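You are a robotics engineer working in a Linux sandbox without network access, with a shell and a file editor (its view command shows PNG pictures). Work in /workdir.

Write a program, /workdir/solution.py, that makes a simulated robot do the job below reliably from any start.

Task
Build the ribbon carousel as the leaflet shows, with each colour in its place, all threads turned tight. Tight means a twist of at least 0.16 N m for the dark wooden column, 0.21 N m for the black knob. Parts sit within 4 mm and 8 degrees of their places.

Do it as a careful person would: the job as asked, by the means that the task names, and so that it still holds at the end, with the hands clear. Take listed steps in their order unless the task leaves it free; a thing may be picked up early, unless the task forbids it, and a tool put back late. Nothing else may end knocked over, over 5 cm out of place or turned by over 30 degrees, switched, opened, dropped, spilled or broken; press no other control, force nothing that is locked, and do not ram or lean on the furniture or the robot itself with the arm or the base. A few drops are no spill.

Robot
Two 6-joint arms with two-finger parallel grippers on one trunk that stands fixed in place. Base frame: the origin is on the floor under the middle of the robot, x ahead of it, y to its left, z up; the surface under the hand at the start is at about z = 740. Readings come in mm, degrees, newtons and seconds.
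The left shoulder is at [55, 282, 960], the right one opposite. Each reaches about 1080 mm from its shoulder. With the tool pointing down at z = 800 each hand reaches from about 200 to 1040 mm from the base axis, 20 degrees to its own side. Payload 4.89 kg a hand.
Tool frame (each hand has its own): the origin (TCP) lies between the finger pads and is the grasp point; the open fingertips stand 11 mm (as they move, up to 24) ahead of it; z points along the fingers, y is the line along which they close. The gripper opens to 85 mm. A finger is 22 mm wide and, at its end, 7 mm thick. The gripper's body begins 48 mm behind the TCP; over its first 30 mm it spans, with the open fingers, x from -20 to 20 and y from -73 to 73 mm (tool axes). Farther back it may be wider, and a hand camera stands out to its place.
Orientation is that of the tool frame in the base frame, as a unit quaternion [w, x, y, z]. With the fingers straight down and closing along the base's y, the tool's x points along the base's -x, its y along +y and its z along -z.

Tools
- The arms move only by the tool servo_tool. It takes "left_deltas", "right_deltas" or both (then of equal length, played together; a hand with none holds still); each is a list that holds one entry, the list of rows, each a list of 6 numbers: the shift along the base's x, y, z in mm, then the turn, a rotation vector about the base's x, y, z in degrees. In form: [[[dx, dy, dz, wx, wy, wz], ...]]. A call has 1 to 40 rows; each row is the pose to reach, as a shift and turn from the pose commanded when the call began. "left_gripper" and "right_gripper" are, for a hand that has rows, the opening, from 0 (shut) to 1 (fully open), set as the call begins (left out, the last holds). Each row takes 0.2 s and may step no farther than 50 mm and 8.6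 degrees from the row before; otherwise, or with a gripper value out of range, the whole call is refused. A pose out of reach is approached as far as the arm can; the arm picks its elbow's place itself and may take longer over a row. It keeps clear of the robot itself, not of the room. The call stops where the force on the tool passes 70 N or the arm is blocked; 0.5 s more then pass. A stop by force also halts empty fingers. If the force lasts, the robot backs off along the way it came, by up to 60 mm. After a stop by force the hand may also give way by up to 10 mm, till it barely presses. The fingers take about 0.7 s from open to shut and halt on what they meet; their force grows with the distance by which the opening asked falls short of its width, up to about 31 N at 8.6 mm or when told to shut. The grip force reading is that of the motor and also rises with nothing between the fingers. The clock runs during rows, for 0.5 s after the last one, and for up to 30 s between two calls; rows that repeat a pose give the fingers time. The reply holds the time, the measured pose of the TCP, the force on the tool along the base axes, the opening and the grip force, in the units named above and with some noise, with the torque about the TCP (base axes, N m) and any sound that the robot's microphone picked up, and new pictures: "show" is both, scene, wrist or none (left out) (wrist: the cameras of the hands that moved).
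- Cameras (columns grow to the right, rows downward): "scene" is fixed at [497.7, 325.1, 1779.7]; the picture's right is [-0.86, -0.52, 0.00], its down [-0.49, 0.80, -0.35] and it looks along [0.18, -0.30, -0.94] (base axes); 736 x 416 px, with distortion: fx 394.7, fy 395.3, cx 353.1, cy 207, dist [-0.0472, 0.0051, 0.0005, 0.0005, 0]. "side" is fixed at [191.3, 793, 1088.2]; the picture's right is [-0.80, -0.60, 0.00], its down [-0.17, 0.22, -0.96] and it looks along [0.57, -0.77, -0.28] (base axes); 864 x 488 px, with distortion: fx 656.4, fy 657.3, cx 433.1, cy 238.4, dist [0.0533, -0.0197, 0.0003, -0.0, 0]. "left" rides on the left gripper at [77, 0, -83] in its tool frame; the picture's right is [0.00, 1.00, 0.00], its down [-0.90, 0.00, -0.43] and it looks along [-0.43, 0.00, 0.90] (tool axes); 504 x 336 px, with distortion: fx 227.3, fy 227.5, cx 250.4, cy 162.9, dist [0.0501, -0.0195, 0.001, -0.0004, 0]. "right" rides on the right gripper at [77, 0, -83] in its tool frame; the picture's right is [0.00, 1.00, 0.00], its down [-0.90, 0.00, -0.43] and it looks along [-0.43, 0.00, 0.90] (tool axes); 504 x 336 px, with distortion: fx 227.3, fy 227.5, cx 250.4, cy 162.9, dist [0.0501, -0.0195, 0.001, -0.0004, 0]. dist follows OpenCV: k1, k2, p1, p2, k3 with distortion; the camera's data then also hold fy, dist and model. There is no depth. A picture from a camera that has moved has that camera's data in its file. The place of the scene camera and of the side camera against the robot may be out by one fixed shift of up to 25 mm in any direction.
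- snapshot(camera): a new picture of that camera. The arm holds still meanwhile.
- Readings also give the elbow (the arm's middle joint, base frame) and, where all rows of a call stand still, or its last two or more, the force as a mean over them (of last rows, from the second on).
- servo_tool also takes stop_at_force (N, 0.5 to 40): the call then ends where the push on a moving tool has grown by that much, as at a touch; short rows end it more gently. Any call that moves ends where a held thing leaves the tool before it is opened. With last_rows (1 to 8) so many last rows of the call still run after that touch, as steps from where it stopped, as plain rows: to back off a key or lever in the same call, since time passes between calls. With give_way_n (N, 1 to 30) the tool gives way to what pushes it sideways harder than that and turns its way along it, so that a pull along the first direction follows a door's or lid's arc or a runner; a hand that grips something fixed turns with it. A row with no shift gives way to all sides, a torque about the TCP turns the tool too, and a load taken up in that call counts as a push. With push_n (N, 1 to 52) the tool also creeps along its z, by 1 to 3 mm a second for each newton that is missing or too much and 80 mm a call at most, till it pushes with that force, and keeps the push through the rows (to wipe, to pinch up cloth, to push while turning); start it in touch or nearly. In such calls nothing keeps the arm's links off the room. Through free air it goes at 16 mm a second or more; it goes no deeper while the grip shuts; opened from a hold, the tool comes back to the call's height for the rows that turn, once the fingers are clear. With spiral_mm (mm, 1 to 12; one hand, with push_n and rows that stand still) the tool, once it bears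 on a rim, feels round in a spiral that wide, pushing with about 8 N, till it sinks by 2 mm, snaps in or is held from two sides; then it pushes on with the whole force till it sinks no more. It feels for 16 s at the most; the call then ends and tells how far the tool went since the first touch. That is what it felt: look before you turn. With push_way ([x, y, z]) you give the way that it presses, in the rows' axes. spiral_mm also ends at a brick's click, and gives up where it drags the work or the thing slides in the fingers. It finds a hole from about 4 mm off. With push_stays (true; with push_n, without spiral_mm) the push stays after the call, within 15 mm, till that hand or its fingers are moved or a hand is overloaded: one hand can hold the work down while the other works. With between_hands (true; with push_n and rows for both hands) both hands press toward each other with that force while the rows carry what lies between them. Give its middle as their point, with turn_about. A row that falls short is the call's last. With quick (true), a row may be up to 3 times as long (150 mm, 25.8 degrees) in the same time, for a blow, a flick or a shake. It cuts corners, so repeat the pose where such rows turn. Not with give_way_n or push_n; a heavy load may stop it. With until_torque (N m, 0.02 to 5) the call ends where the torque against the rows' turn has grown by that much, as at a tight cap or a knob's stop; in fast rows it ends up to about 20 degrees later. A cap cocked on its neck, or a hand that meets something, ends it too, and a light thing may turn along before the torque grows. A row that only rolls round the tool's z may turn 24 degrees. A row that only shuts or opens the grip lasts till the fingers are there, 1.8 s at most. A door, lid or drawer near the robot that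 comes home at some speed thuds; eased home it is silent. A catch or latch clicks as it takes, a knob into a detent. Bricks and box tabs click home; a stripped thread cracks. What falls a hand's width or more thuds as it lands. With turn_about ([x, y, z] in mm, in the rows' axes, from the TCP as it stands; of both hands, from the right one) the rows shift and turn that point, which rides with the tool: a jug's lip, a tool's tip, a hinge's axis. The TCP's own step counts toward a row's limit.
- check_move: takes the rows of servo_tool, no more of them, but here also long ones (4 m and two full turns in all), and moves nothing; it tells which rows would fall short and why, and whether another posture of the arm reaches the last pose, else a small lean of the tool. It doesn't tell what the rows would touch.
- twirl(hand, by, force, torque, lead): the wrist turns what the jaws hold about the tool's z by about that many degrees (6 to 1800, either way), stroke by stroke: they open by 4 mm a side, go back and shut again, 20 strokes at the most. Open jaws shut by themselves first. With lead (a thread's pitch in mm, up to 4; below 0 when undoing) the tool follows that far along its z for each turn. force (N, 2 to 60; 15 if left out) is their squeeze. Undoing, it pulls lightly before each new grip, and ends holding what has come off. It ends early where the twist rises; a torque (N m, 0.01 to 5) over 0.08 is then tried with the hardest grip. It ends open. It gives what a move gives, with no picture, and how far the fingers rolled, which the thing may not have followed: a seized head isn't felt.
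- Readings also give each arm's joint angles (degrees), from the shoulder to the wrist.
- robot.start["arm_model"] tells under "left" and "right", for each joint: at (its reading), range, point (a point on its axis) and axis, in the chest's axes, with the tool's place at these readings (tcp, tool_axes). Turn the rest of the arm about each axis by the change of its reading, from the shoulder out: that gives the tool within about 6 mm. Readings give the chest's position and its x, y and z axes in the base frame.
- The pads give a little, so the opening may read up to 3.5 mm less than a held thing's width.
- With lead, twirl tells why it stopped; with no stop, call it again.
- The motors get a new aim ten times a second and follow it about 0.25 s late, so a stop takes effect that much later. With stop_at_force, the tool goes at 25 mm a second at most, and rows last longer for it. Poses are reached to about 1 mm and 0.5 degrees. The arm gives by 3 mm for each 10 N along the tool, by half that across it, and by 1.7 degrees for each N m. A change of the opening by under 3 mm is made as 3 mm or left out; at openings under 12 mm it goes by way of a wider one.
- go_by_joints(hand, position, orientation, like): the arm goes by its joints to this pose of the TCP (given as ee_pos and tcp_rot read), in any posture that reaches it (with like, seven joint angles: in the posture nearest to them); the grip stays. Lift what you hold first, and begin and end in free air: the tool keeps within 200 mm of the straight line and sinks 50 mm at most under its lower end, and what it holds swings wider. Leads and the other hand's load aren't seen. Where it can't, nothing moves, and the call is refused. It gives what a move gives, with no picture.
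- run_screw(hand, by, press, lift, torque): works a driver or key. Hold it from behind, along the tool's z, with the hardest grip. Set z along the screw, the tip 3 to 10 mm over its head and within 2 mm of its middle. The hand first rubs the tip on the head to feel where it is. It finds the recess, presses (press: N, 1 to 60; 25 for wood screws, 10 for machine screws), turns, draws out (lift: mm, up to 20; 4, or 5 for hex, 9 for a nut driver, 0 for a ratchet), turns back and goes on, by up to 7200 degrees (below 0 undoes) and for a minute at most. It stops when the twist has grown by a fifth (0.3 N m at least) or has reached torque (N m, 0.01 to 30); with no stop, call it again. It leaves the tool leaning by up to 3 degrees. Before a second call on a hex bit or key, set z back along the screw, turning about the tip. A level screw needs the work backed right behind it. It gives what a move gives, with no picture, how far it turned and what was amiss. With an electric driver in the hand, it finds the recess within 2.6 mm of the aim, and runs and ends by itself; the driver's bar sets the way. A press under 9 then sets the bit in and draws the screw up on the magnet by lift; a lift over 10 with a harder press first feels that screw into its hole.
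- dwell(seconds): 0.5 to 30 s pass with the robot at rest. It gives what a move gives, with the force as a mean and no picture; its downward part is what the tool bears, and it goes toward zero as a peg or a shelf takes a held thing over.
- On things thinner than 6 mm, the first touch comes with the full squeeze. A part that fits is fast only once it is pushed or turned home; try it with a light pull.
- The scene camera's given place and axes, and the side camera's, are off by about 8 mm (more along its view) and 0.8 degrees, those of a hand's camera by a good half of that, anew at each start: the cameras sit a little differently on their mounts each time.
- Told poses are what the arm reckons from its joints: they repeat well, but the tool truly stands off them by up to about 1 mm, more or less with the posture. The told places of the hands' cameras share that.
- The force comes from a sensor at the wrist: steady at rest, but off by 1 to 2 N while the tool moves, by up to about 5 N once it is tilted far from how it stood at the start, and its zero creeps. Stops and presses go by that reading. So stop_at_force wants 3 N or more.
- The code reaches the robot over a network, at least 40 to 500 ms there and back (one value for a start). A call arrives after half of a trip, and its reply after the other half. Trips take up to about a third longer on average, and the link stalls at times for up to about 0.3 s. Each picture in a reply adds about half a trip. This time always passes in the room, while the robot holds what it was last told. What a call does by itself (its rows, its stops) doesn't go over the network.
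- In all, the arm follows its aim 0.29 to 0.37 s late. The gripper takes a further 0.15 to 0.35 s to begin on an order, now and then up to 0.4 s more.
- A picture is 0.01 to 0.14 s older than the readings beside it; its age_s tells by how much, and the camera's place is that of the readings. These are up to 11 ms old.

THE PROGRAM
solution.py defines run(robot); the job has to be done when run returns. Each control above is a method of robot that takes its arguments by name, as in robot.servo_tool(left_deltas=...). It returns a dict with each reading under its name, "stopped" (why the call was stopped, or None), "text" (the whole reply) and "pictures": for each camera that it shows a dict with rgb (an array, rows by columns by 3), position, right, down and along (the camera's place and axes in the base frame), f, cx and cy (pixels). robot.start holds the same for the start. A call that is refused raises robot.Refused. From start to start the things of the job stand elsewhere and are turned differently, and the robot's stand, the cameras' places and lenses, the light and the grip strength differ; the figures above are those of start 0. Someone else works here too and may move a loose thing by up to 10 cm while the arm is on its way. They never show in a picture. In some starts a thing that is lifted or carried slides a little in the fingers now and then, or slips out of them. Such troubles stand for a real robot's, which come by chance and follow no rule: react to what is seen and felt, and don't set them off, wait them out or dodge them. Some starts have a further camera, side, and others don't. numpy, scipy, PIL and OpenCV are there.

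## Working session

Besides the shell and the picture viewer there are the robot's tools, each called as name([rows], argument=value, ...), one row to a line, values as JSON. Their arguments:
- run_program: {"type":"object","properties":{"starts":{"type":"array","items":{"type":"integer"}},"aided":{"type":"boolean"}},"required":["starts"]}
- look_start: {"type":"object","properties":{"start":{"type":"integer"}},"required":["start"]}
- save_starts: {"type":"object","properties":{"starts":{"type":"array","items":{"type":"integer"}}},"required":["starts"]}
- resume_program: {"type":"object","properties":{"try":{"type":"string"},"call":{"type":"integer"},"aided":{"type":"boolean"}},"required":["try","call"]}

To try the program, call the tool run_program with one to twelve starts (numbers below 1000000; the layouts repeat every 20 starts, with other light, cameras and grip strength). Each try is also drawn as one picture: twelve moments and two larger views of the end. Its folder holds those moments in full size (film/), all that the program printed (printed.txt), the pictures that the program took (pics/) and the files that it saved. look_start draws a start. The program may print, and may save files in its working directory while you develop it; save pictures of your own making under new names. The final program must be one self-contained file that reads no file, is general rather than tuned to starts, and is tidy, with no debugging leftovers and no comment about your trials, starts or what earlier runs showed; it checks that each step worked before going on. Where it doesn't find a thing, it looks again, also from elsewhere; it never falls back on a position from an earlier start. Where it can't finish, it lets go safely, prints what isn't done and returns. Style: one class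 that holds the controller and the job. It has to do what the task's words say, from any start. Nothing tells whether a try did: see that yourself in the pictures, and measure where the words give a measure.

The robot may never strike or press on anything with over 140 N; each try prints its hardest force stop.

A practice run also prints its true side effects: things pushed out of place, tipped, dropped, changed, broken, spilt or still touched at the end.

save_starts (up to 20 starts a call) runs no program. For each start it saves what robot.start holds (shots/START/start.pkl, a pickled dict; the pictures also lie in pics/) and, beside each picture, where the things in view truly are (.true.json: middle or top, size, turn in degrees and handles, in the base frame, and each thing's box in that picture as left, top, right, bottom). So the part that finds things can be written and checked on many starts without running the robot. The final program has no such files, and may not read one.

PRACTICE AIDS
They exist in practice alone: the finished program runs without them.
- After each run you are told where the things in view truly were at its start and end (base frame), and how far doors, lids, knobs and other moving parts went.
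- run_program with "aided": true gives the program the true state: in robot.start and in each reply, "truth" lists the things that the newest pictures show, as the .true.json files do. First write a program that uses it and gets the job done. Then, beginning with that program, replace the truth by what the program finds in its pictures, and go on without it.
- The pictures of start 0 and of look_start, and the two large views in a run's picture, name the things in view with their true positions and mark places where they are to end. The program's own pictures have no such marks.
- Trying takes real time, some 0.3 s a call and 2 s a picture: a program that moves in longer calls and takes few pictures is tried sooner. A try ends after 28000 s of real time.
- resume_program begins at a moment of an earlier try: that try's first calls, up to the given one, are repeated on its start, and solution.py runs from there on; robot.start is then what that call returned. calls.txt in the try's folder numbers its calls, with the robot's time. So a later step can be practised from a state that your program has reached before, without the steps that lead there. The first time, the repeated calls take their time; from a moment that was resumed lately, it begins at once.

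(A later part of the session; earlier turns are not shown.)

```bash
cd /workdir && cat dev/p4_job.py | sed -n 420,860p
```

```text
                    or wrist[2] < 970 and norm((wrist - self.foot.pose[:3, 3])[:2]) < 230
                    or apply(tool, gripper(20)[-1].points)[:, 2].min() < TABLE + 12
                    or not in_reach(hand, tool) or not in_reach(hand, self.raised(tool @ pose(-40 * UP)))
                    or not in_reach(hand, self.raised(tool, part, inv(option.grip)))):
                continue
            room = clearance(tool, option.opening, points)
            if room > least and room + merit > best_merit:
                best, best_merit = option, room + merit
        return best

    @staticmethod
    def grips(part, at, spins, pitches):
        return [Record(at=at, grip=grip_on(part, spin, pitch), opening=part.width + gap, merit=0.2 * gap - 0.5 * pitch)
                for pitch, spin, gap in product(pitches, spins, (16, 9))]

    @staticmethod
    def crosswise_grips(part):
        """Grips from above on a lying part; best at its middle, with the camera toward its lower end."""
        shares = (0.5, 0.3, 0.7, 0.12, 0.88) if part.shape.height > 60 else (0.5,)
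        return [Record(at=part.pose, grip=grip_on(part, spin, (90 + lean) * sign, share), opening=part.width + gap,
                       merit=0.2 * gap - 0.2 * abs(lean) - 10 * abs(share - 0.5) + 1.5 * sign)
                for (spin, sign), lean, share, gap in product(((0, 1), (180, -1)), (0, -25, 25), shares, (16, 9))]

    def seatings(self, part, grip):
        """The ways to hold a part where it is let go on the foot.

        A spool is let go where the palm nears the spindle's tip, and slides the rest of the way.
        """
        height = part.rest
        if part.kind == 'spool':
            height = max(height, SPINDLE_TOP - 42 + 20 * abs(grip[2, 0]) - grip[2, 3])
        return [Record(at=self.foot.pose @ pose((*part.place[:2], height), spun(spin)), spin=spin, grip=grip,
                       opening=part.width + 11, merit=0) for spin in range(0, 360, 120 if part.kind == 'cover' else 15)]

    def pitches(self, hand, part, choices):
        """Those pitches of a grip with which the arm can mount a part; all of them if none seems to do."""
        return [pitch for pitch in choices
                if self.choose(hand, part, self.seatings(part, grip_on(part, 0, pitch)), 2)] or choices

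    def take(self, hand, part, views, option):
        """Grips a part, looking at it again on the way down, and lifts it."""
        if option is None:
            raise RuntimeError(f'the {part.name} is out of reach')
        part.pose = option.at
        part.dead_ends.append(option.at @ option.grip)

        def grip_and_hover():
            grip = part.pose @ option.grip
            body = apply(part.pose, part.skin)
            between = norm((body - apply(grip, PAD_OFFSET * UP))[:, :2], axis=1) < 30
            floor = body[between, 2].min(initial=TABLE + (FOOT_TOP if self.on_foot(part) else 6)) + 1.5
            lowest = min(apply(grip, finger.points)[:, 2].min() for finger in gripper(round(part.width))[:5:4])
            grip = shifted(grip, UP * max(0, floor - lowest))
            nearest = apply(inv(grip) @ part.pose, part.skin)[:, 2].min()
            return grip, shifted(grip, grip[:3, 2] * max(nearest - 42, -70))

        if self.travel(hand, grip_and_hover()[1], option.opening):
            raise RuntimeError(f'something is in the way to the {part.name}')
        found = self.refine(part, part.pose, views + [self.look(hand)])
        if found.supports[-1] < min(0.5, 0.7 * found.support):
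            raise RuntimeError(f'the {part.name} has moved')
        part.pose = found.pose
        grip, hover = grip_and_hover()
        self.reach(hand, hover)
        self.feel(hand, [(grip[:3, 3], 8)], 4)
        check = fit(part.shape, part.pose, [self.look(hand)], (3, 3, 0, 0, 0, 0), pose(centre(part.shape, part.pose)),
                    self.screens(part, part.pose))
        if norm((grip - hand.tool)[:3, 3]) > 4 or check.support < 0.3 or norm((check.pose - part.pose)[:3, 3]) > 4:
            self.go(hand, hover, pace=15)
            raise RuntimeError(f'the fingers did not get round the {part.name}')
        self.close_on(hand, part, option.opening)
        hand.load, hand.held = part, squared(part, inv(hand.tool) @ part.pose)
        part.dead_ends.clear()
        self.go(hand, shifted(hand.aim, 30 * UP), pace=12)

    def close_on(self, hand, part, opening):
        self.stay(hand, 0)
        if abs(hand.opening - part.width) > 4:
            self.back_out(hand, opening)
            raise RuntimeError(f'the fingers missed the {part.name}')

    def spots_for(self, hand, bare_merit):
        """Level spots on a hand's side with their merits: on the bare table, or where parts have stood."""
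        own = [spot for spot in self.spots if (spot - self.foot.pose[:3, 3])[1] * hand.side > 0]
        spots = [((a + b) / 2, 2 * (a is b)) for a, b in combinations_with_replacement(own, 2)]
        return spots + [(spot, bare_merit) for spot in self.bare_spots if spot[1] * hand.side > -150]

    def set_down(self, hand, attitudes, slants=(), bare_merit=-1):
        """Puts the load on a free spot in one of some attitudes, or else back where it was.

        It prefers a spot where a grip at one of the slants has room.
        """
        part = hand.load
        taken = KDTree(self.obstacles(part)[:, :2])
        poses = [(part.pose, 0)]
        for (spot, merit), rot in product(self.spots_for(hand, bare_merit), attitudes):
            body = (part.skin - centre(part.shape, pose())) @ rot.T
            at = centred(part.shape, spot - UP * body[:, 2].min(), rot)
            axis = apply(at, np.linspace(0 * UP, part.shape.height * UP, 9))
            gap = taken.query(axis[:, :2])[0].min() - part.shape.radius
            if gap > 8:
                roomy = bool(slants and self.choose(hand, part, self.grips(part, at, [0], slants), 8))
                poses.append((at, merit + min(gap, 30) / 5 + 30 * roomy))
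        back, *options = [Record(at=at, grip=inv(hand.held), opening=part.width + 16, merit=merit)
                          for at, merit in poses]
        for _ in range(2):
            best = self.choose(hand, part, options, 6)
            if best is None:
                break
            if self.let_down(hand, best):
                return
            options = [other for other in options if norm(((other.at - best.at) @ best.grip)[:3, 3]) > 80]
        if not (self.choose(hand, part, [back]) and self.let_down(hand, back)):
            raise RuntimeError(f'there is no room to put the {part.name} down')

    def let_down(self, hand, option):
        """Lowers the load and lets go of it, but only if it comes to rest where it should; tells whether it did."""
        tool = option.at @ option.grip
        if self.travel(hand, shifted(tool, 14 * UP)) or not self.feel(hand, [(tool[:3, 3] - 16 * UP, 1.5)]):
            return False
        hand.load.pose = hand.tool @ hand.held
        self.back_out(hand, option.opening)
        return True

    def move_clear(self, hand, part):
        """Grips a small part however it lies and puts it where it shows better and has room."""
        part.dead_ends.clear()
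        part.pose = centred(part.shape, centre(part.shape, part.pose), np.eye(3))
        option = self.choose(hand, part, self.grips(part, part.pose, range(0, 360, 15), [0]))
        if option is None or self.travel(hand, option.at @ option.grip, option.opening):
            raise RuntimeError(f'the fingers did not get round the {part.name}')
        self.stay(hand, 0)
        hand.load, hand.held = part, inv(option.grip)
        self.set_down(hand, upright_ways(20), bare_merit=10)

    def lay_down(self, hand, slants):
        lying = lying_ways(range(-120, 121, 20))
        self.set_down(hand, lying + [rot @ spun(180) for rot in lying], slants, 6)

    def stand_up(self, hand, part, views):
        """One step with a part that lies on its side: takes it aslant and rights it, or first turns it for that."""
        ends = [part.pose]
        if part.kind in ('spool', 'spindle'):
            ends.append(on_its_side(end_for_end(part.pose, part.shape.height)))
        slants = self.pitches(hand, part, (35, 45, 55)) if part.shape.height > 60 else [35]
        option = self.choose(hand, part, [grip for at in ends for grip in self.grips(part, at, [0], slants)], 5)
        if option:
            self.take(hand, part, views, option)
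            if part.kind != 'spindle':
                self.measure_load(hand, self.look(hand))
                self.set_down(hand, upright_ways(20))
        else:
            grips = self.crosswise_grips(part)
            self.take(hand, part, views, self.choose(hand, part, grips, 1) or self.choose(hand, part, grips))
            self.lay_down(hand, slants)

    def fetch(self, part):
        """Takes a part in a grip with which the arm can also mount it, and tells with which hand.

        A tilt of the knob doesn't show well, so it is first put down on a level spot. From its head it is
        first laid on its side.
        """
        level = part.kind != 'knob'
        for _ in range(7):
            hand, views = self.locate(part)
            spins = range(0, 360, 120 if part.kind == 'cover' else 15)
            if part.kind == 'knob' and len(part.dead_ends) > 1:
                self.move_clear(hand, part)
            elif tilt(part.pose) > 50:
                self.stand_up(hand, part, views)
            elif part.kind == 'knob' and all(bore_shows(view, part.shape, part.pose) for view in views):
                grips = [grip for a in spins for grip in self.grips(part, part.pose @ pose(rot=spun(a)), [0], [35])]
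                self.take(hand, part, views, self.choose(hand, part, grips))
                self.lay_down(hand, [35])
            else:
                grips = self.grips(part, part.pose, spins, self.pitches(hand, part, (0, 12, 24, 35)))
                self.take(hand, part, views, self.choose(hand, part, grips))
                if not level:
                    self.set_down(hand, upright_ways(20))
            if hand.load:
                return hand
            level = True
        raise RuntimeError(f'the {part.name} would not stand up')

    def measure_load(self, hand, view):
        """Measures how the load sits in the fingers now, where it may have slid or swivelled."""
        part, pads, at = hand.load, view.tool @ pose(PAD_OFFSET * UP), view.tool @ hand.held
        if part.kind == 'spindle':
            hand.held = hand.held @ pose(UP * rod_slide(view, part.shape, at))
            return
        swivels = [0] if part.kind == 'knob' else (0, -7, 7, -15, 15)
        slack = dict(spool=(2, 0.3, 3, 0.3, 3, 0), cover=(2, 0.5, 3, 0.5, 3, 0.7),
                     column=(0.7, 0.3, 4, 0.3, 1, 0), knob=(0.3, 0.3, 3, 0, 0, 0))[part.kind]
        plumb = pose(pads[:3, 3], swing(pads[:3, 2], -UP) @ pads[:3, :3])
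        best, others = None, [(t.shape.lumps, t.pose) for t in self.parts if t.mounted is not None]
        for swivel, slide in product(swivels, (0, 5, -5, 10, 16, 22)):
            start = shifted(pads @ nudge((0, 0, 0, 0, swivel, 0)) @ inv(pads) @ at, -slide * UP)
            found = fit(part.shape, start, [view], slack, plumb, others)
            if best is None or found.support > best.support + 0.04:
                best = found
            if best.support > 0.85:
                break
        if best.support > 0.4:
            hand.held = inv(view.tool) @ best.pose

    # Mounting

    def peg_tip(self, hand, peg, yaw):
        """Looks straight down on a spindle or on the column's stud and tells where its tip is."""
        tip = UP * peg.shape.height
        view = self.look_down(hand, apply(peg.pose, tip), yaw, 0, 0, 945)
        found = fit(peg.shape, peg.pose, [view], (2, 2, 0, 0, 0, 0), None, self.screens(peg, peg.pose), (4, 2.5, 2))
        return apply(found.pose if found.support > 0.4 else peg.pose, tip)

    def insert(self, hand, part):
        """Carries the load over the foot and lowers it into its place."""
        for search_width in (3, 5, 7):
            option = self.choose(hand, part, self.seatings(part, inv(hand.held)))
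            if option is None:
                break
            yaw = yaw_and_lean((option.at @ option.grip)[:3, :3])[0]
            view = self.look_at_foot(hand, yaw)
            if part.kind != 'spindle':
                self.measure_load(hand, view)
            tips = [self.peg_tip(hand, peg, yaw) for peg in part.pegs]
            ahead = bearing(self.foot.pose[:3, 0])
            askew = sum(wrap(bearing(tip - tips[0]) - ahead, 120) / 3 for tip in tips[1:])

            def entry():
                mouth = tips[0] if tips else apply(self.foot.pose, part.place)
                return pose((*mouth[:2], TABLE + part.entry), spun(ahead + askew + option.spin))

            self.travel(hand, shifted(entry(), 8 * UP) @ inv(hand.held))
            close = self.look(hand)
            self.measure_load(hand, close)
            if not tips:
                self.track_foot([close])
            part.offered = True
            if self.lower(hand, part, entry(), self.seatings(part, inv(hand.held))[0].at[:3, 3], search_width):
                return self.back_out(hand, option.opening)
            self.go(hand, shifted(hand.aim, 25 * UP), pace=10)
        if part.kind in ('column', 'spool', 'knob'):
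            self.set_down(hand, upright_ways(20))
        raise RuntimeError(f'the {part.name} would not go into its place')

    def lower(self, hand, part, entry, end, search_width):
        """Lowers the load from above its entry pose to its end place; tells whether it went in."""
        def down_to(*stages, force=3.5):
            self.feel(hand, [(place - hand.tool[:3, :3] @ hand.held[:3, 3], pace) for place, pace in stages], force)

        def place():
            return (hand.tool @ hand.held)[:3, 3]

        mouth, depth = entry[:3, 3], entry[2, 3] - end[2]
        self.reach(hand, shifted(entry, max(4, place()[2] - mouth[2]) * UP) @ inv(hand.held))
        down_to((mouth + 3 * UP, 3), (mouth - min(depth + 2, 8) * UP, 1))
        caught = place()[2] > mouth[2] - min(depth / 2, 6.5)
        if part.kind == 'cover':
            self.measure_load(hand, self.look(hand))
            if caught or tilt(hand.tool @ hand.held) > 2.5:
                return False
        elif caught:
            self.drive(hand, np.zeros((3, 6)), push_n=5, spiral_mm=search_width, push_way=[0, 0, -1])
            self.measure_load(hand, self.look(hand))
            if place()[2] > mouth[2] - min(depth / 2, 4):
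                return False
        if part.kind == 'spool':
            aligned = np.r_[end[:2], max(place()[2] - 12, end[2] + 3)]
            down_to((aligned, 4), (end + 3 * UP, 15), (end - 2 * UP, 1.5), force=5)
        elif place()[2] > end[2] + 1.5:
            down_to((np.r_[place()[:2] if caught else mouth[:2], end[2] - 2], 2), force=5)
        return place()[2] < mouth[2] - min(depth / 2, 10)

    def confirm(self, hand, part, highest):
        """Tells whether a part is seen in its place, with its underside no higher than this, and notes where it is."""
        yaw = yaw_and_lean(hand.tool[:3, :3])[0]
        lowest, lean = part.place[2], 3 if part.kind in ('spool', 'cover') else 0.5
        spins, spin_slack = ((0, -5, -10, -15, 5), 3) if part.kind == 'cover' else ((0,), 0)
        expected = pose((*part.place[:2], (lowest + highest) / 2))
        part.mounted, part.askew = None, []
        for aside in (0, 50, -50):
            view = self.look_down(hand, apply(self.foot.pose, part.place), yaw, 45, aside, 950)
            part.pose = self.foot.pose @ expected
            self.track_foot([view])
            start = self.foot.pose @ expected
            found = max((fit(part.shape, start @ pose(rot=spun(spin)), [view], (1, 1, 4, lean, lean, spin_slack), None,
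                             self.screens(part, start)) for spin in spins), key=lambda f: f.support)
            seen = inv(self.foot.pose) @ found.pose
            if (found.support > 0.45 and lowest - 3 < seen[2, 3] < highest + 3 and tilt(seen) < 4
                    and norm((seen[:3, 3] - part.place)[:2]) < 3.5):
                part.askew.append(bearing(seen[:3, 0]))
                if abs(part.askew[-1]) < 3.5:
                    part.mounted = pose((*(seen[:2, 3] if part.kind == 'spool' else part.place[:2]), lowest))
                    self.set_foot(self.foot.pose)
                    return True
        part.pose = found.pose
        return False

    def steady_twist(self, hand):
        readings = []
        for _ in range(3):
            self.stay(hand)
            readings.append(hand.twist)
        return np.mean(readings)

    def thread_grip(self, part, height, yaw=STROKE_YAW):
        """The hand's pose round a part on the foot's axis whose underside is at this height."""
        return pose(self.foot.pose[:3, 3] + (height + part.pinch[2] + PAD_OFFSET) * UP, tool_axes(yaw))

    def straddle(self, hand, part, height, yaw, opening):
        """Brings open fingers round such a part, those of the other hand if need be, and tells whose."""
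        if not in_reach(hand, self.thread_grip(part, part.rest + 10)):
            hand = self.use(self.other(hand))
            self.look_at_foot(hand, 0)
        grip = self.thread_grip(part, height, yaw)
        self.travel(hand, shifted(grip, 32 * UP), opening)
        self.reach(hand, shifted(grip, 32 * UP))
        if self.feel(hand, [(grip[:3, 3], 8)], 4):
            self.back_out(hand, opening)
            raise RuntimeError(f'the fingers did not get round the {part.name}')
        return hand

    def screw_down(self, hand, part):
        """Turns a part down its thread, stroke by stroke, and then in small steps till the twist is firm.

        The column has to go right to its stop, or the knob would turn it farther, and the cover with it.
        """
        opening, travel = part.width + 11, part.rest - part.place[2]
        hand = self.straddle(hand, part, part.rest, STROKE_YAW, opening)
        zero = self.steady_twist(hand)
        turned_by, twists = 0.0, None
        while turned_by < 360 * (travel / THREAD_LEAD + 3):
            self.close_on(hand, part, opening)
            yaw = STROKE_YAW
            while yaw > 10 - STROKE_YAW:
                if twists is None:
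                    angle = STROKE_YAW + yaw
                    if self.roll(hand, -angle, angle / 360 * THREAD_LEAD, 8, until_torque=0.1)['stopped']:
                        twists = []
                else:
                    twists.append(self.steady_twist(hand) - zero)
                    snug_steps = sum(twist > part.tight for twist in twists)
                    if twists[-1] > FIRM_TWIST or snug_steps > 14 or len(twists) > 24:
                        self.back_out(hand, opening)
                        if max(twists) < 1.15 * part.tight:
                            raise RuntimeError(f'the {part.name} did not come tight')
                        return
                    angle = np.clip((1.45 * part.tight - twists[-1]) / 0.022, 2, 6)
                    self.roll(hand, -angle, 0.4 * (len(twists) < 6), 3)
                    if len(twists) > 3 and max(twists) < 0.06:
                        twists = None
                now = yaw_and_lean(hand.tool[:3, :3])[0]
                turned_by, yaw = turned_by + yaw - now, now
            self.stay(hand, opening)
            sunk = min(travel, turned_by / 360 * THREAD_LEAD)
            self.roll(hand, STROKE_YAW - yaw, (hand.aim - self.thread_grip(part, part.rest - sunk))[2, 3])
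        self.back_out(hand, opening)
        raise RuntimeError(f'the {part.name} turns without coming tight')

    def mount(self, part):
        hand = self.use(self.hand_for(part))
        if hand.load or not (part.offered and self.confirm(hand, part, part.rest)):
            if not hand.load:
                part.offered = False
                hand = self.fetch(part)
            self.insert(hand, part)
            if not self.confirm(hand, part, part.rest):
                raise RuntimeError(f'the {part.name} does not sit in its place')
        if part.tight:
            self.screw_down(hand, part)
            if not self.confirm(hand, part, part.place[2]):
                raise RuntimeError(f'the {part.name} has not gone all the way down')

    def true_up(self, cover, knob):
        """Checks the clamped cover. If it has turned with the knob, the two are turned back together.

        The column, which yields before the knob does, stays tight over that small angle.
        """
        hand, opening, spare = self.use(self.hand_for(knob)), knob.width + 11, MOST_TURN_BACK
        while not self.confirm(hand, cover, cover.rest):
            if len(cover.askew) < 2 or spare < 2:
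                raise RuntimeError('the cover has not stayed in its place')
            angle = np.clip(-np.median(cover.askew), -spare, spare)
            spare -= abs(angle)
            hand = self.straddle(hand, knob, knob.place[2], 0, opening)
            self.close_on(hand, knob, opening)
            self.roll(hand, angle, 0, 2)
            resistance = abs(hand.twist)
            self.back_out(hand, opening)
            if resistance < knob.pegs[0].tight:
                raise RuntimeError('a thread has come loose under the cover')

    def attempt(self, step, *arguments, tries=TRIES):
        """Runs a step till it works; tells whether it did."""
        for _ in range(tries):
            try:
                step(*arguments)
                return True
            except (RuntimeError, self.robot.Refused) as trouble:
                print(f'Trouble: {trouble}.')
        return False

    def run(self):
        if self.attempt(self.get_bearings, tries=2):
            for part in self.parts:
                part.done = self.attempt(self.mount, part)
                if not part.done:
                    break
            else:
                cover, knob = self.parts[-2:]
                cover.done = self.attempt(self.true_up, cover, knob, tries=1)
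        for hand in self.hands:
            self.attempt(self.park, hand, tries=2)
        missing = [part.name for part in self.parts if not part.done]
        print('Not done: ' + ', '.join(missing) + '.' if missing else 'The carousel is built.')


def run(robot):
    RibbonCarousel(robot).run()
```

```bash
cd /workdir && cat dev/p3_vision.py
```

```text
# Vision: a colour search for where a thing lies, then a fit of its edges.

def table_white(rgb):
    pixels = rgb[::3, ::3].reshape(-1, 3).astype(float)
    bright = pixels.max(1)
    plain = (pixels.min(1) > 0.78 * bright) & (bright >= np.percentile(bright, 60))
    return np.median(pixels[plain] if plain.any() else pixels, 0)


def develop(view, white):
    """Prepares a picture: hue, saturation and brightness, and channels that favour colour edges."""
    rgb = cv2.GaussianBlur((view.rgb / white).astype(np.float32), (0, 0), 0.7)
    view.hsv = cv2.split(cv2.cvtColor(rgb, cv2.COLOR_RGB2HSV))
    view.tones = rgb @ np.float32([[0.3, 1.2, 0.6], [0.3, -1.2, 0.6], [0.3, 0, -1.2]])
    view.maps = {}
    view.free = np.ones(rgb.shape[:2], np.float32)
    for part in gripper(round(view.opening))[:-2]:
        corners = project(view, apply(view.tool, np.maximum(part.points, (-99, -99, -60))))
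        cv2.fillConvexPoly(view.free, cv2.convexHull(corners.astype(np.int32)), 0)
    view.free = cv2.erode(view.free, np.ones((9, 9)), borderValue=0)


def paint_map(view, paint):
    if paint not in view.maps:
        hue, span, sat_low, sat_high, low, high = PAINTS[paint]
        h, s, v = view.hsv
        margins = ((span - np.abs(wrap(h - hue))) / (0.4 * span), np.minimum(s - sat_low, sat_high - s) / 0.08,
                   np.minimum(v - low, high - v) / 0.1)
        view.maps[paint] = np.clip(np.min(margins, 0) + 0.5, 0, 1).astype(np.float32)
    return view.maps[paint]


def probe_scores(probes, places, axes, views, round_thing):
    """How well each of many poses agrees with the colours in the views, up to about 1."""
    total, count = np.zeros(len(places)), np.zeros(len(places))
    for view in views:
        rot = axes
        if round_thing:
            side = unit(np.cross(axes[:, :, 2], view.camera[:3, 3] - places))
            rot = np.stack([np.cross(side, axes[:, :, 2]), side, axes[:, :, 2]], -1)
        score, seen = np.zeros(len(places)), []
        for paint, weight, points in probes:
            pixels = project(view, places[:, None] + points @ rot.transpose(0, 2, 1))
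            free = sample(view.free, pixels)
            score += weight * (sample(paint_map(view, paint), pixels) * free).sum(1) / (free.sum(1) + 0.2)
            seen.append(free.mean(1))
        share = np.clip(np.mean(seen, 0) * 2.5 - 1.25, 0, 1)
        total += share * score
        count += share
    return total / (count + 0.4) / sum(w for _, w, _ in probes if w > 0)


def search(shape, views, area, level, lying=False, most=4):
    """The likeliest distinct poses of a shape that rests at about this level, with their scores."""
    probes = shape.lying if lying else shape.probes
    step = float(np.clip(shape.radius / 6, 2.5, 7))
    cells = np.stack(np.meshgrid(np.arange(*area[0], step), np.arange(*area[1], step), [level]), -1).reshape(-1, 3)
    paint, _, points = probes[0]
    if lying:
        turns = lying_ways(range(0, 360, 6 if shape.height > 60 else 15))
        cells, middle, first = cells + UP * shape.radius, shape.height / 2, [(paint, 1, points * (1, 1, 0))]
    else:
        turns, middle, first = [spun(a) for a in shape.headings], 0, shape.rough or probes[:1]
    rough = probe_scores(first, cells, np.tile(turns[0], (len(cells), 1, 1)), views, False)
    cells = cells[np.argsort(-rough)[:min(int((rough > 0.2).sum()), 90000 // len(turns))]]
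    axes = np.tile(turns, (len(cells), 1, 1))
    centres = np.repeat(cells, len(turns), 0)
    places = centres - middle * axes[:, :, 2]
    scores = probe_scores(probes, places, axes, views, bool(shape.lying)) if len(cells) else np.zeros(0)
    found = []
    while len(found) < most and len(scores) and scores.max() > 0.2:
        best = scores.argmax()
        found.append((float(scores[best]), pose(places[best], axes[best])))
        scores[norm(centres - centres[best], axis=1) < max(shape.radius, 30)] = 0
    return found


def bare_places(views, places):
    """Those places round which one of the views shows only white table, with a margin toward its near edge."""
    patches = places[:, None] + np.vstack([circle(radius, 0, 16) for radius in (10, 25, 42)] + [(-65, 0, 0)])
    bare = np.zeros(len(places), bool)
    for view in views:
        white = view.hsv[2] * view.free * (view.hsv[1] < 0.2)
        patch = sample(white, project(view, patches))
        bare |= patch.min(1) > 0.8 * np.maximum(patch.max(1), np.percentile(white, 90))
    return places[bare]


def crossing(part, points, eye):
    """Where the lines from the points (at 0) to the eye (at 1) enter and leave a lump."""
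    depth = points @ part.planes[:, :3].T + part.planes[:, 3]
    slope = part.planes[:, :3] @ eye + part.planes[:, 3] - depth
    at = -depth / np.where(np.abs(slope) < 1e-9, 1e-9, slope)
    return np.where(slope < 0, at, -9).max(1), np.where(slope >= 0, at, 9).min(1)


def hidden(points, eye, lumps):
    result = np.zeros(len(points), bool)
    for part in lumps:
        enter, leave = crossing(part, points, eye)
        result |= (leave > np.maximum(enter, 0.006) + 0.002) & (enter < 1)
    return result


def outline(view, shape, at, others):
    """The edges of a shape that a view should show: points, outward ways in the picture, paints."""
    eye = apply(inv(at), view.camera[:3, 3])
    curves = []
    for part in shape.lumps:
        order = cv2.convexHull(project(view, apply(at, part.points)).astype(np.float32), returnPoints=False)
        curves.append((part.points[order[:, 0]], part.paint, 1, part))
    for r in shape.rings:
        if unit(eye - r.centre)[2] * r.facing > 0.25:
            curves.append((circle(r.radius, 0, 48, r.centre), r.paint, -1 if r.hollow else 1, None))
    edges = []
    for corners, paint, outward, part in curves:
        corners = np.vstack([corners, corners[:1]])
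        pixels = project(view, apply(at, corners))
        steps = np.diff(pixels, axis=0)
        run = np.r_[0, np.cumsum(norm(steps, axis=1))]
        marks = np.linspace(0, run[-1], int(np.clip(run[-1] / 2.5, 10, 140)), endpoint=False) + 0.01
        points = np.stack([np.interp(marks, run, corners[:, k]) for k in range(3)], 1)
        sense = np.sign(np.sum(pixels[:-1, 0] * steps[:, 1] - pixels[:-1, 1] * steps[:, 0])) * outward
        ways = unit(steps[np.clip(np.searchsorted(run, marks) - 1, 0, len(steps) - 1)])[:, ::-1] * (sense, -sense)
        keep = in_picture(view, project(view, apply(at, points)), 5)
        if part:
            keep &= points[:, 2] > part.shade
        for other in shape.lumps:
            if other is not part and keep.any():
                enter, leave = crossing(other, points, eye)
                merges = part is not None and other.paint == paint
                keep &= ~(leave > (enter if merges else np.maximum(enter, 0.006)) + 0.0005)
        edges.append((points[keep], ways[keep], np.full(keep.sum(), paint)))
    points, ways, paints = (np.concatenate(column) for column in zip(*edges))
    keep = np.ones(len(points), bool)
    for lumps, where in [(gripper(round(view.opening))[:-2], view.tool)] + others:
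        keep &= ~hidden(apply(inv(where) @ at, points), apply(inv(where), view.camera[:3, 3]), lumps)
    return points[keep], ways[keep], paints[keep]


def find_edges(view, pixels, ways, paints, reach):
    """For each expected edge, how far along its way the true one lies, and how clear it is."""
    steps = np.arange(-reach - 3, reach + 3.1, 0.5)
    lines = pixels[:, None] + ways[:, None] * steps[None, :, None]
    tones = sample(view.tones, lines)
    member = np.zeros(lines.shape[:2])
    for paint in set(paints):
        member[paints == paint] = sample(paint_map(view, paint), lines[paints == paint])
    rise = norm(tones[:, 2:] - tones[:, :-2], axis=2)
    slope = rise[:, 5:-5]
    peak = (slope >= rise[:, 4:-6]) & (slope > rise[:, 6:-4])
    inside = np.max([member[:, k:k - 12] for k in range(4)], 0)
    outside = np.mean([member[:, k:member.shape[1] + k - 12] for k in range(9, 13)], 0)
    clarity = peak * slope / (slope + 0.04) * (0.25 + 0.75 * inside) * (1 - 0.6 * outside)
    best = np.argmax(clarity * np.exp(-0.7 * (steps[6:-6] / reach) ** 2), 1)
    rows = np.arange(len(pixels))
    before, here, after = (rise[rows, best + k] for k in (4, 5, 6))
    fine = np.clip(0.25 * (after - before) / np.maximum(2 * here - before - after, 1e-6), -0.3, 0.3)
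    return steps[6:-6][best] + fine, clarity[rows, best]


def nudge(values):
    return pose(values[:3], turn(values[3:]))


def fit(shape, start, views, slack, frame=None, others=(), reaches=(7, 4, 2.5, 2), calibrate=False):
    """Moves a shape till its edges lie on those in the views.

    slack gives how far it may be expected to shift (mm) and turn (degrees) along the axes of frame.
    With calibrate, the camera's seat on the hand is corrected as well.
    """
    frame = shifted(start, start[:3, 2] * shape.height / 2) if frame is None else frame
    spread = np.r_[slack, (4, 4, 4, 0.7, 0.7, 0.7) if calibrate else np.zeros(6)]
    loose = spread > 0
    cameras = [view.camera for view in views]

    def state(scaled):
        values = np.zeros(12)
        values[loose] = scaled * spread[loose]
        return frame @ nudge(values[:6]) @ inv(frame) @ start, nudge(values[6:])

    def misses(scaled):
        at, seat = state(scaled)
        return [((project(view, apply(at, points), camera @ seat) - goals) * ways).sum(1)
                for view, camera, (points, ways, goals, _) in zip(views, cameras, marks)]

    def errors(scaled):
        return np.r_[np.concatenate(misses(scaled)) * weights, scaled]

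    scaled = np.zeros(loose.sum())
    for reach in reaches:
        at, seat = state(scaled)
        marks = []
        for view, camera in zip(views, cameras):
            view.camera = camera @ seat
            points, ways, paints = outline(view, shape, at, list(others))
            pixels = project(view, apply(at, points))
            offsets, clarity = find_edges(view, pixels, ways, paints, reach)
            marks.append((points, ways, pixels + ways * offsets[:, None], clarity))
        clarity = np.concatenate([mark[3] for mark in marks])
        for tolerance in (reach, reach / 2, reach / 4):
            weights = np.sqrt(clarity) / (1 + (np.concatenate(misses(scaled)) / tolerance) ** 2) / max(1, reach / 2.5)
            now = errors(scaled)
            slopes = np.stack([(errors(scaled + 1e-3 * e) - now) / 1e-3 for e in np.eye(len(scaled))], 1)
            scaled = scaled - np.linalg.lstsq(slopes, now, rcond=None)[0]
    at, seat = state(scaled)
    for view, camera in zip(views, cameras):
        view.camera = camera @ seat
    agree = [np.minimum(mark[3] / 0.35, 1) * (np.abs(miss) < 1.2) for mark, miss in zip(marks, misses(scaled))]
    return Record(pose=at, seat=seat, support=sum(a.sum() for a in agree) / (len(clarity) + 5),
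                  supports=[a.sum() / (len(a) + 5) for a in agree])


def rod_slide(view, shape, at):
    """How far a held rod has slid up along its axis, as far as both its shaded top and its tip tell so."""
    near_side = unit(apply(inv(at), view.camera[:3, 3]) * (1, 1, 0)) * (shape.radius - 1)
    readings = [0.0]
    for end, outward, half, least in ((shape.height * UP - near_side, 1, 3, 0.23), (near_side, -1, 8, 0.15)):
        slides = np.arange(-24 - half / 2, 24.1 + half / 2, 0.5) * outward
        tones = sample(view.tones, project(view, apply(at, end + np.outer(slides, UP))))
        change = tones[2 * half:] - tones[:-2 * half]
        steps = change[:, 0] / (tones[2 * half:, 0] + 0.2) if outward > 0 else norm(change, axis=1)
        peaks = np.flatnonzero((steps[:-1] > least) & (steps[:-1] >= steps[1:]))
        readings.append(slides[half + peaks[0]] if len(peaks) else 0.0)
    return np.median(readings)


def stud_contrast(view, at):
    """How much the place where a lying column's stud should be differs from what lies on both sides of it."""
    side = unit(np.cross(at[:3, 2], view.camera[:3, 3] - at[:3, 3]))
    axis = apply(at, np.outer(np.arange(112, 123, 2), UP))
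    tones = sample(view.tones, project(view, axis[:, None] + np.outer((-8, 8, -2, 0, 2), side)))
    return np.median(norm(tones[:, 2:, None] - tones[:, None, :2], axis=3).min(2).max(1))


def bore_shows(view, shape, at):
    """Whether there is a dark hole in the middle of a thing's upper face."""
    face = np.vstack([circle(radius, shape.height) for radius in (0, 2, 4, 6, 8)])
    brightness = sample(view.hsv[2], project(view, apply(at, face)))
    return brightness.min() < 0.5 * np.percentile(brightness, 80)
```

```bash
cd /workdir && cat dev/p1_geo.py dev/p2_shapes.py
```

```text
from functools import lru_cache
from itertools import combinations_with_replacement, product
from types import SimpleNamespace as Record

import cv2
import numpy as np
from numpy.linalg import inv, norm
from scipy.spatial import ConvexHull, KDTree
from scipy.spatial.transform import Rotation

UP = np.array([0.0, 0.0, 1.0])
DOWN = np.diag([-1.0, 1.0, -1.0])
CAMERA_OFFSET, PAD_OFFSET = 77.0, 12.0
ARM_LENGTH, ARM_OFFSET, WRIST_LINK, WRIST_LENGTH = 817.0, 133.3, 99.7, 242.0


def unit(v):
    v = np.asarray(v, float)
    return v / (norm(v, axis=-1, keepdims=True) + 1e-12)


def turn(vector):
    return Rotation.from_rotvec(vector, degrees=True).as_matrix()


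def turn_vector(rot):
    return Rotation.from_matrix(rot).as_rotvec(degrees=True)


def heading(angle):
    a = np.radians(angle)
    return np.stack([np.cos(a), np.sin(a), np.zeros_like(a)], -1)


def bearing(v):
    return float(np.degrees(np.arctan2(v[1], v[0])))


def wrap(angle, period=360.0):
    return (angle + period / 2) % period - period / 2


def angle_between(a, b):
    return float(np.degrees(np.arccos(np.clip(unit(a) @ unit(b), -1, 1))))


def swing(a, b):
    """The shortest rotation that takes direction a to direction b."""
    axis = np.cross(a, b)
    if norm(axis) < 1e-9:
        axis = np.cross(a, [0.3, 0.5, 0.8])
    return turn(unit(axis) * angle_between(a, b))


def pose(place=(0, 0, 0), rot=None):
    m = np.eye(4)
    m[:3, 3] = place
    if rot is not None:
        m[:3, :3] = rot
    return m


def apply(m, points):
    return np.asarray(points) @ m[:3, :3].T + m[:3, 3]


def shifted(m, shift):
    return pose(m[:3, 3] + shift, m[:3, :3])


def spun(angle):
    return turn((0, 0, angle))


def tool_axes(yaw, lean=(0, 0, 0)):
    """Fingers down, the camera on the side opposite to the bearing yaw, then leant by a rotation vector."""
    return turn(lean) @ spun(yaw) @ DOWN


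def yaw_and_lean(rot):
    lean = swing(-UP, rot[:, 2])
    return bearing(-(lean.T @ rot)[:, 0]), turn_vector(lean)


def tilt(m):
    return angle_between(m[:3, 2], UP)


def forearm_end(hand, tool):
    """Where the forearm ends, counted from the shoulder, when the tool has this pose."""
    wrist = tool[:3, 3] - WRIST_LENGTH * tool[:3, 2] - hand.shoulder
    out = heading(bearing(wrist) + hand.side * np.degrees(np.arcsin(min(1, ARM_OFFSET / norm(wrist[:2])))))
    end = wrist - WRIST_LINK * unit(np.cross(tool[:3, 2], np.cross(UP, out)))
    return (end @ out) * out + end[2] * UP


def in_reach(hand, tool):
    """Whether the arm can take this pose with its elbow neither straight nor folded."""
    return 250 < norm(forearm_end(hand, tool)) < ARM_LENGTH - 12


def swings_out(hand, tool):
    """Whether the tool's lean takes the forearm out to the side, where furniture may stand."""
    leant, upright = (hand.side * forearm_end(hand, m)[1] for m in (tool, pose(tool[:3, 3], DOWN)))
    return leant > max(90, upright + 15)


def brought_in_reach(hand, tool, pivot):
    """The pose, leant about a point toward the shoulder by as little as the arm needs."""
    axis = unit(np.cross(UP, hand.shoulder - pivot))
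    poses = [pose(pivot, turn(lean * axis)) @ shifted(tool, -np.array(pivot)) for lean in range(0, 37, 3)]
    return next((m for m in poses if in_reach(hand, m)), poses[-1])


def fingertip(opening):
    """How far the fingertips stand ahead of the TCP."""
    return np.sqrt(57.15 ** 2 - (opening / 2 - 5.2) ** 2) - 32.3


def project(view, points, camera=None):
    camera = view.camera if camera is None else camera
    local = (np.asarray(points) - camera[:3, 3]) @ camera[:3, :3]
    depth = np.maximum(local[..., 2], 1e-3)
    x, y = local[..., 0] / depth, local[..., 1] / depth
    r2 = np.minimum(x * x + y * y, 2.2)
    k1, k2, p1, p2, k3 = view.dist
    gain = 1 + r2 * (k1 + r2 * (k2 + r2 * k3))
    xd = x * gain + 2 * p1 * x * y + p2 * (r2 + 2 * x * x)
    yd = y * gain + 2 * p2 * x * y + p1 * (r2 + 2 * y * y)
    return np.stack([xd, yd], -1) * view.focal + view.centre


def in_picture(view, pixels, margin=2):
    size = np.array(view.rgb.shape[1::-1])
    return ((pixels >= margin) & (pixels <= size - 1 - margin)).all(-1)


def sample(image, pixels):
    flat = np.clip(pixels.reshape(-1, 2), -10, 5000).astype(np.float32)
    count = len(flat)
    flat = np.vstack([flat, np.zeros((-count % 512 or 512, 2), np.float32)]).reshape(-1, 512, 2)
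    values = cv2.remap(image, flat, None, cv2.INTER_LINEAR, borderMode=cv2.BORDER_REPLICATE)
    return values.reshape(-1, *image.shape[2:])[:count].reshape(*pixels.shape[:-1], *image.shape[2:])


# Models of the things: convex lumps, flat rings on their faces, and colour probes for searching.

TABLE = 740.0
SOCKET_RADIUS = 54.0
SPOOL_HEIGHTS = dict(blue=30, red=30, purple=42, orange=28, teal=28, yellow=38, green=20, pink=20)

# Hue, its tolerance, and the ranges of saturation and of brightness against the table's white.
PAINTS = dict(
    red=(359, 11, 0.36, 2, 0.15, 2), pink=(334, 12, 0.17, 0.56, 0.25, 2),
    orange=(24, 4.5, 0.56, 2, 0.2, 2), yellow=(47, 7, 0.46, 2, 0.25, 2),
    green=(130, 28, 0.21, 2, 0.12, 2), teal=(184, 15, 0.32, 2, 0.15, 2),
    blue=(220, 13, 0.38, 2, 0.15, 2), purple=(266, 22, 0.23, 2, 0.15, 2),
    wood=(30.5, 5.5, 0.33, 0.66, 0.3, 2), pale=(35.5, 7, 0.22, 0.54, 0.4, 2),
    brass=(42, 6.5, 0.55, 2, 0.25, 2), walnut=(19, 9, 0.26, 0.66, 0.12, 0.66),
    black=(0, 400, -1, 0.24, -1, 0.36), white=(0, 400, -1, 0.2, 0.55, 2),
    steel=(0, 400, -1, 0.22, 0.2, 2))


def circle(radius, z, count=12, centre=(0, 0, 0)):
    return radius * heading(np.arange(count) * 360 / count) + UP * z + centre


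def lump(points, paint=None, shade=-1e3):
    """A convex piece. Its edges below the height shade lie in shadow and aren't used."""
    planes = np.unique(ConvexHull(points).equations.round(4), axis=0)
    return Record(points=np.asarray(points, float), planes=planes, paint=paint, shade=shade)


def turned(profile, paint, centre=(0, 0, 0), shade=-1e3):
    count = 72 if max(r for r, _ in profile) > 40 else 28
    return lump(np.vstack([circle(r, z, count, centre) for r, z in profile]), paint, shade)


def box(low, high):
    return lump(list(product(*zip(low, high))))


def ring(radius, z, paint, hollow=False, centre=(0, 0, 0), facing=1):
    return Record(radius=radius, centre=UP * z + centre, paint=paint, hollow=hollow, facing=facing)


def model(lumps, radius, height, probes, rings=(), lying=None, rough=None, headings=(0,)):
    """A thing's shape. Round things have probes for when they lie, others rough ones that suit any heading."""
    return Record(lumps=lumps, radius=radius, height=height, probes=probes, rings=rings, lying=lying, rough=rough,
                  headings=headings)


def rod_probes(radius, heights, paint):
    """Probes for a round thing whose x axis is turned to the camera."""
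    inside = [(0, 0, z) for z in heights]
    inside += [(0, y * radius * 0.55, z) for z in heights for y in (-1, 1) if radius > 8]
    beside = [(0, y * (radius + 6), z) for z in heights for y in (-1, 1)]
    return [(paint, 1, np.array(inside, float)), (paint, -1, np.array(beside, float))]


def spool_shape(colour):
    h = SPOOL_HEIGHTS[colour]
    lumps = [turned([(24, 0), (24, 2)], colour), turned([(22, 2), (22, h - 2)], colour),
             turned([(24, h - 2), (24, h)], colour)]
    rings = [ring(r, z, colour, hollow, facing=1 if z else -1)
             for z in (0, h) for r, hollow in ((24, False), (12, True))]
    probes = [(colour, 1, circle(18, h, 8)), ('white', 0.6, circle(9, h, 6)), (colour, -1, circle(31, h, 8)[2:7])]
    return model(lumps, 24, h, probes, rings, rod_probes(24, (0.25 * h, 0.75 * h), colour))


def spindle_shape():
    lumps = [turned([(4, 0), (5, 1), (5, 121), (4, 122)], 'pale')]
    probes = rod_probes(5, (75, 25, 50, 100, 118), 'pale') + [('pale', -0.3, np.array([[-6., 0, 130]]))]
    return model(lumps, 5, 122, probes, lying=rod_probes(5, (61, 4, 32, 90, 118), 'pale'))


def column_shape():
    lumps = [turned([(13, 0), (13.9, 0.8), (12.4, 104), (11.5, 105)], 'walnut'),
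             turned([(4, 105), (4, 124), (3.2, 125)], 'steel')]
    probes = rod_probes(14, (50, 10, 30, 70, 92), 'walnut')
    beyond = np.array([[0, 0, -12.], [0, 0, 117]])
    return model(lumps, 14, 125, probes, lying=probes + [('walnut', -0.5, beyond)])


def knob_shape():
    lumps = [turned([(10.5, 0), (10.5, 7)], 'black'),
             turned([(13.4, 7), (15.4, 9), (15.4, 21), (12.8, 25)], 'black')]
    probes = [('black', 1, np.vstack([circle(12, 16, 8), circle(5, 25, 3)])), ('black', -1, circle(24, 18, 10))]
    beyond = np.array([[0, 0, -14.], [0, 0, 39]])
    return model(lumps, 16, 25, probes, lying=rod_probes(16, (16, 10, 21), 'black') + [('black', -0.5, beyond)])


def cover_shape():
    ends = SOCKET_RADIUS * heading(np.array([0, 120, 240]))
    lumps = [turned([(21, 0), (21, 9)], 'wood')]
    lumps += [lump(np.vstack([circle(13, z, 24, c) for z in (0, 9) for c in (0, end / 2, end)]), 'wood')
              for end in ends]
    rings = [ring(5.35, 9, 'wood', True, end) for end in ends] + [ring(4.1, 9, 'wood', True)]
    on = np.vstack([circle(r, 9, 3) for r in (13, 28, 42, 63)])
    off = np.vstack([-circle(r, -9, 3) for r in (36, 54)] + [circle(80, 9, 3)])
    return model(lumps, 67, 9, [('wood', 1, on), ('wood', -1, off)], rings, rough=[('wood', 1, circle(13, 9, 6))],
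                 headings=range(0, 120, 8))


def foot_shape():
    sockets = SOCKET_RADIUS * heading(np.array([0, 120, 240]))
    lumps = [turned([(85.5, 0), (85.9, 17.8), (85.3, 19)], 'wood', shade=10)]
    lumps += [turned([(13.7, 20), (13.7, 35), (12.8, 36)], 'brass', c, 27) for c in sockets]
    lumps.append(lump(list(product((-58, -74.2), (-23, 23), (19.8, 20.2))), 'brass'))
    plate = np.array([(x, y, 20.0) for x in (-61, -71) for y in (-18, -6, 6, 18)])
    bare = np.vstack([plate @ spun(a).T for a in (120, 240)])
    probes = [('wood', 1, circle(79, 20, 12)), ('wood', -1, circle(102, 10, 12)),
              ('brass', 0.5, np.vstack([circle(10, 36, 4, c) for c in sockets])),
              ('brass', 0.5, plate), ('brass', -0.5, bare)]
    return model(lumps, 86, 36, probes, rough=probes[:2], headings=range(0, 360, 10))


@lru_cache(None)
def gripper(opening):
    """The hand as lumps in the tool frame: fingers, links, body, wrist and, last, the camera."""
    tip, half = fingertip(opening), opening / 2
    sides = [((-11, half, tip - 38), (11, half + 7, tip)),
             ((-8, half + 7, tip - 45), (8, half + 14, tip - 3)),
             ((-19, max(half - 3, 3), -48), (19, half + 33, tip - 41)),
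             ((-20, 0, -100), (20, 62 + 0.14 * opening, -48))]
    sides += [((a[0], -b[1], a[2]), (b[0], -a[1], b[2])) for a, b in sides]
    return [box(*corners) for corners in sides + [((-38, -42, -260), (38, 42, -78)), ((30, -22, -260), (97, 22, -70))]]


def skin(lumps):
    """Points all over the outside of some lumps."""
    layers = [part.points for part in lumps]
    for part in lumps:
        low, high = part.points.min(0), part.points.max(0)
        layers += [part.points[::3] * (1, 1, 0) + UP * z for z in np.arange(low[2] + 8, high[2], 8)]
        top = np.array(list(product(np.arange(low[0], high[0], 6), np.arange(low[1], high[1], 6), [high[2]])))
        layers.append(top[(top @ part.planes[:, :3].T + part.planes[:, 3] < 0.1).all(1)])
    return np.vstack(layers)


def clearance(tool, opening, points, most=10.0):
    """The least gap between the hand and these points, up to most."""
    local = apply(inv(tool), points)
    local = local[(np.abs(local - (30, 0, -115)) < (80, 90, 160)).all(1)]
    gaps = (np.maximum(part.points.min(0) - local, local - part.points.max(0)) for part in gripper(round(opening)))
    return min(norm(np.maximum(gap, 0), axis=1).min(initial=most) for gap in gaps)


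def centre(shape, at):
    return apply(at, UP * shape.height / 2)


def centred(shape, middle, rot):
    return pose(middle - rot[:, 2] * shape.height / 2, rot)


def upright_ways(step):
    return [spun(a) for a in range(0, 360, step)]


def lying_ways(bearings):
    return [spun(a) @ turn((0, 90, 0)) for a in bearings]


def end_for_end(at, length):
    return at @ pose(UP * length, turn((180, 0, 0)))


def on_its_side(at):
    """The same pose of a round thing, rolled so that its y axis is level and its x axis points down."""
    return pose(at[:3, 3], spun(bearing(at[:3, 2])) @ turn((0, tilt(at), 0)))


def around(point, reach=140):
    return tuple((c - reach, c + reach) for c in point[:2])


def grip_on(part, spin, pitch, share=None):
    """The tool's pose in a part's frame, at the usual pinch or at a share of its height.

    With pitch, the fingers slant away from the camera's side.
    """
    pinch = part.pinch if share is None else UP * part.shape.height * share
    return pose(rot=spun(spin)) @ pose(pinch, tool_axes(0, (0, -pitch, 0))) @ pose(-PAD_OFFSET * UP)


def squared(part, held):
    """How a part sits in the tool frame once the pads have centred and straightened it."""
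    rot = swing(held[:3, 2], held[:3, 2] * (1, 0, 1)) @ held[:3, :3]
    if part.kind == 'cover':
        rot = rot @ spun(wrap(bearing(-rot[0]), 120))
    pinch = apply(inv(held), PAD_OFFSET * UP) * UP
    return pose(apply(held, pinch) * (1, 0, 1) - rot @ pinch, rot)
```

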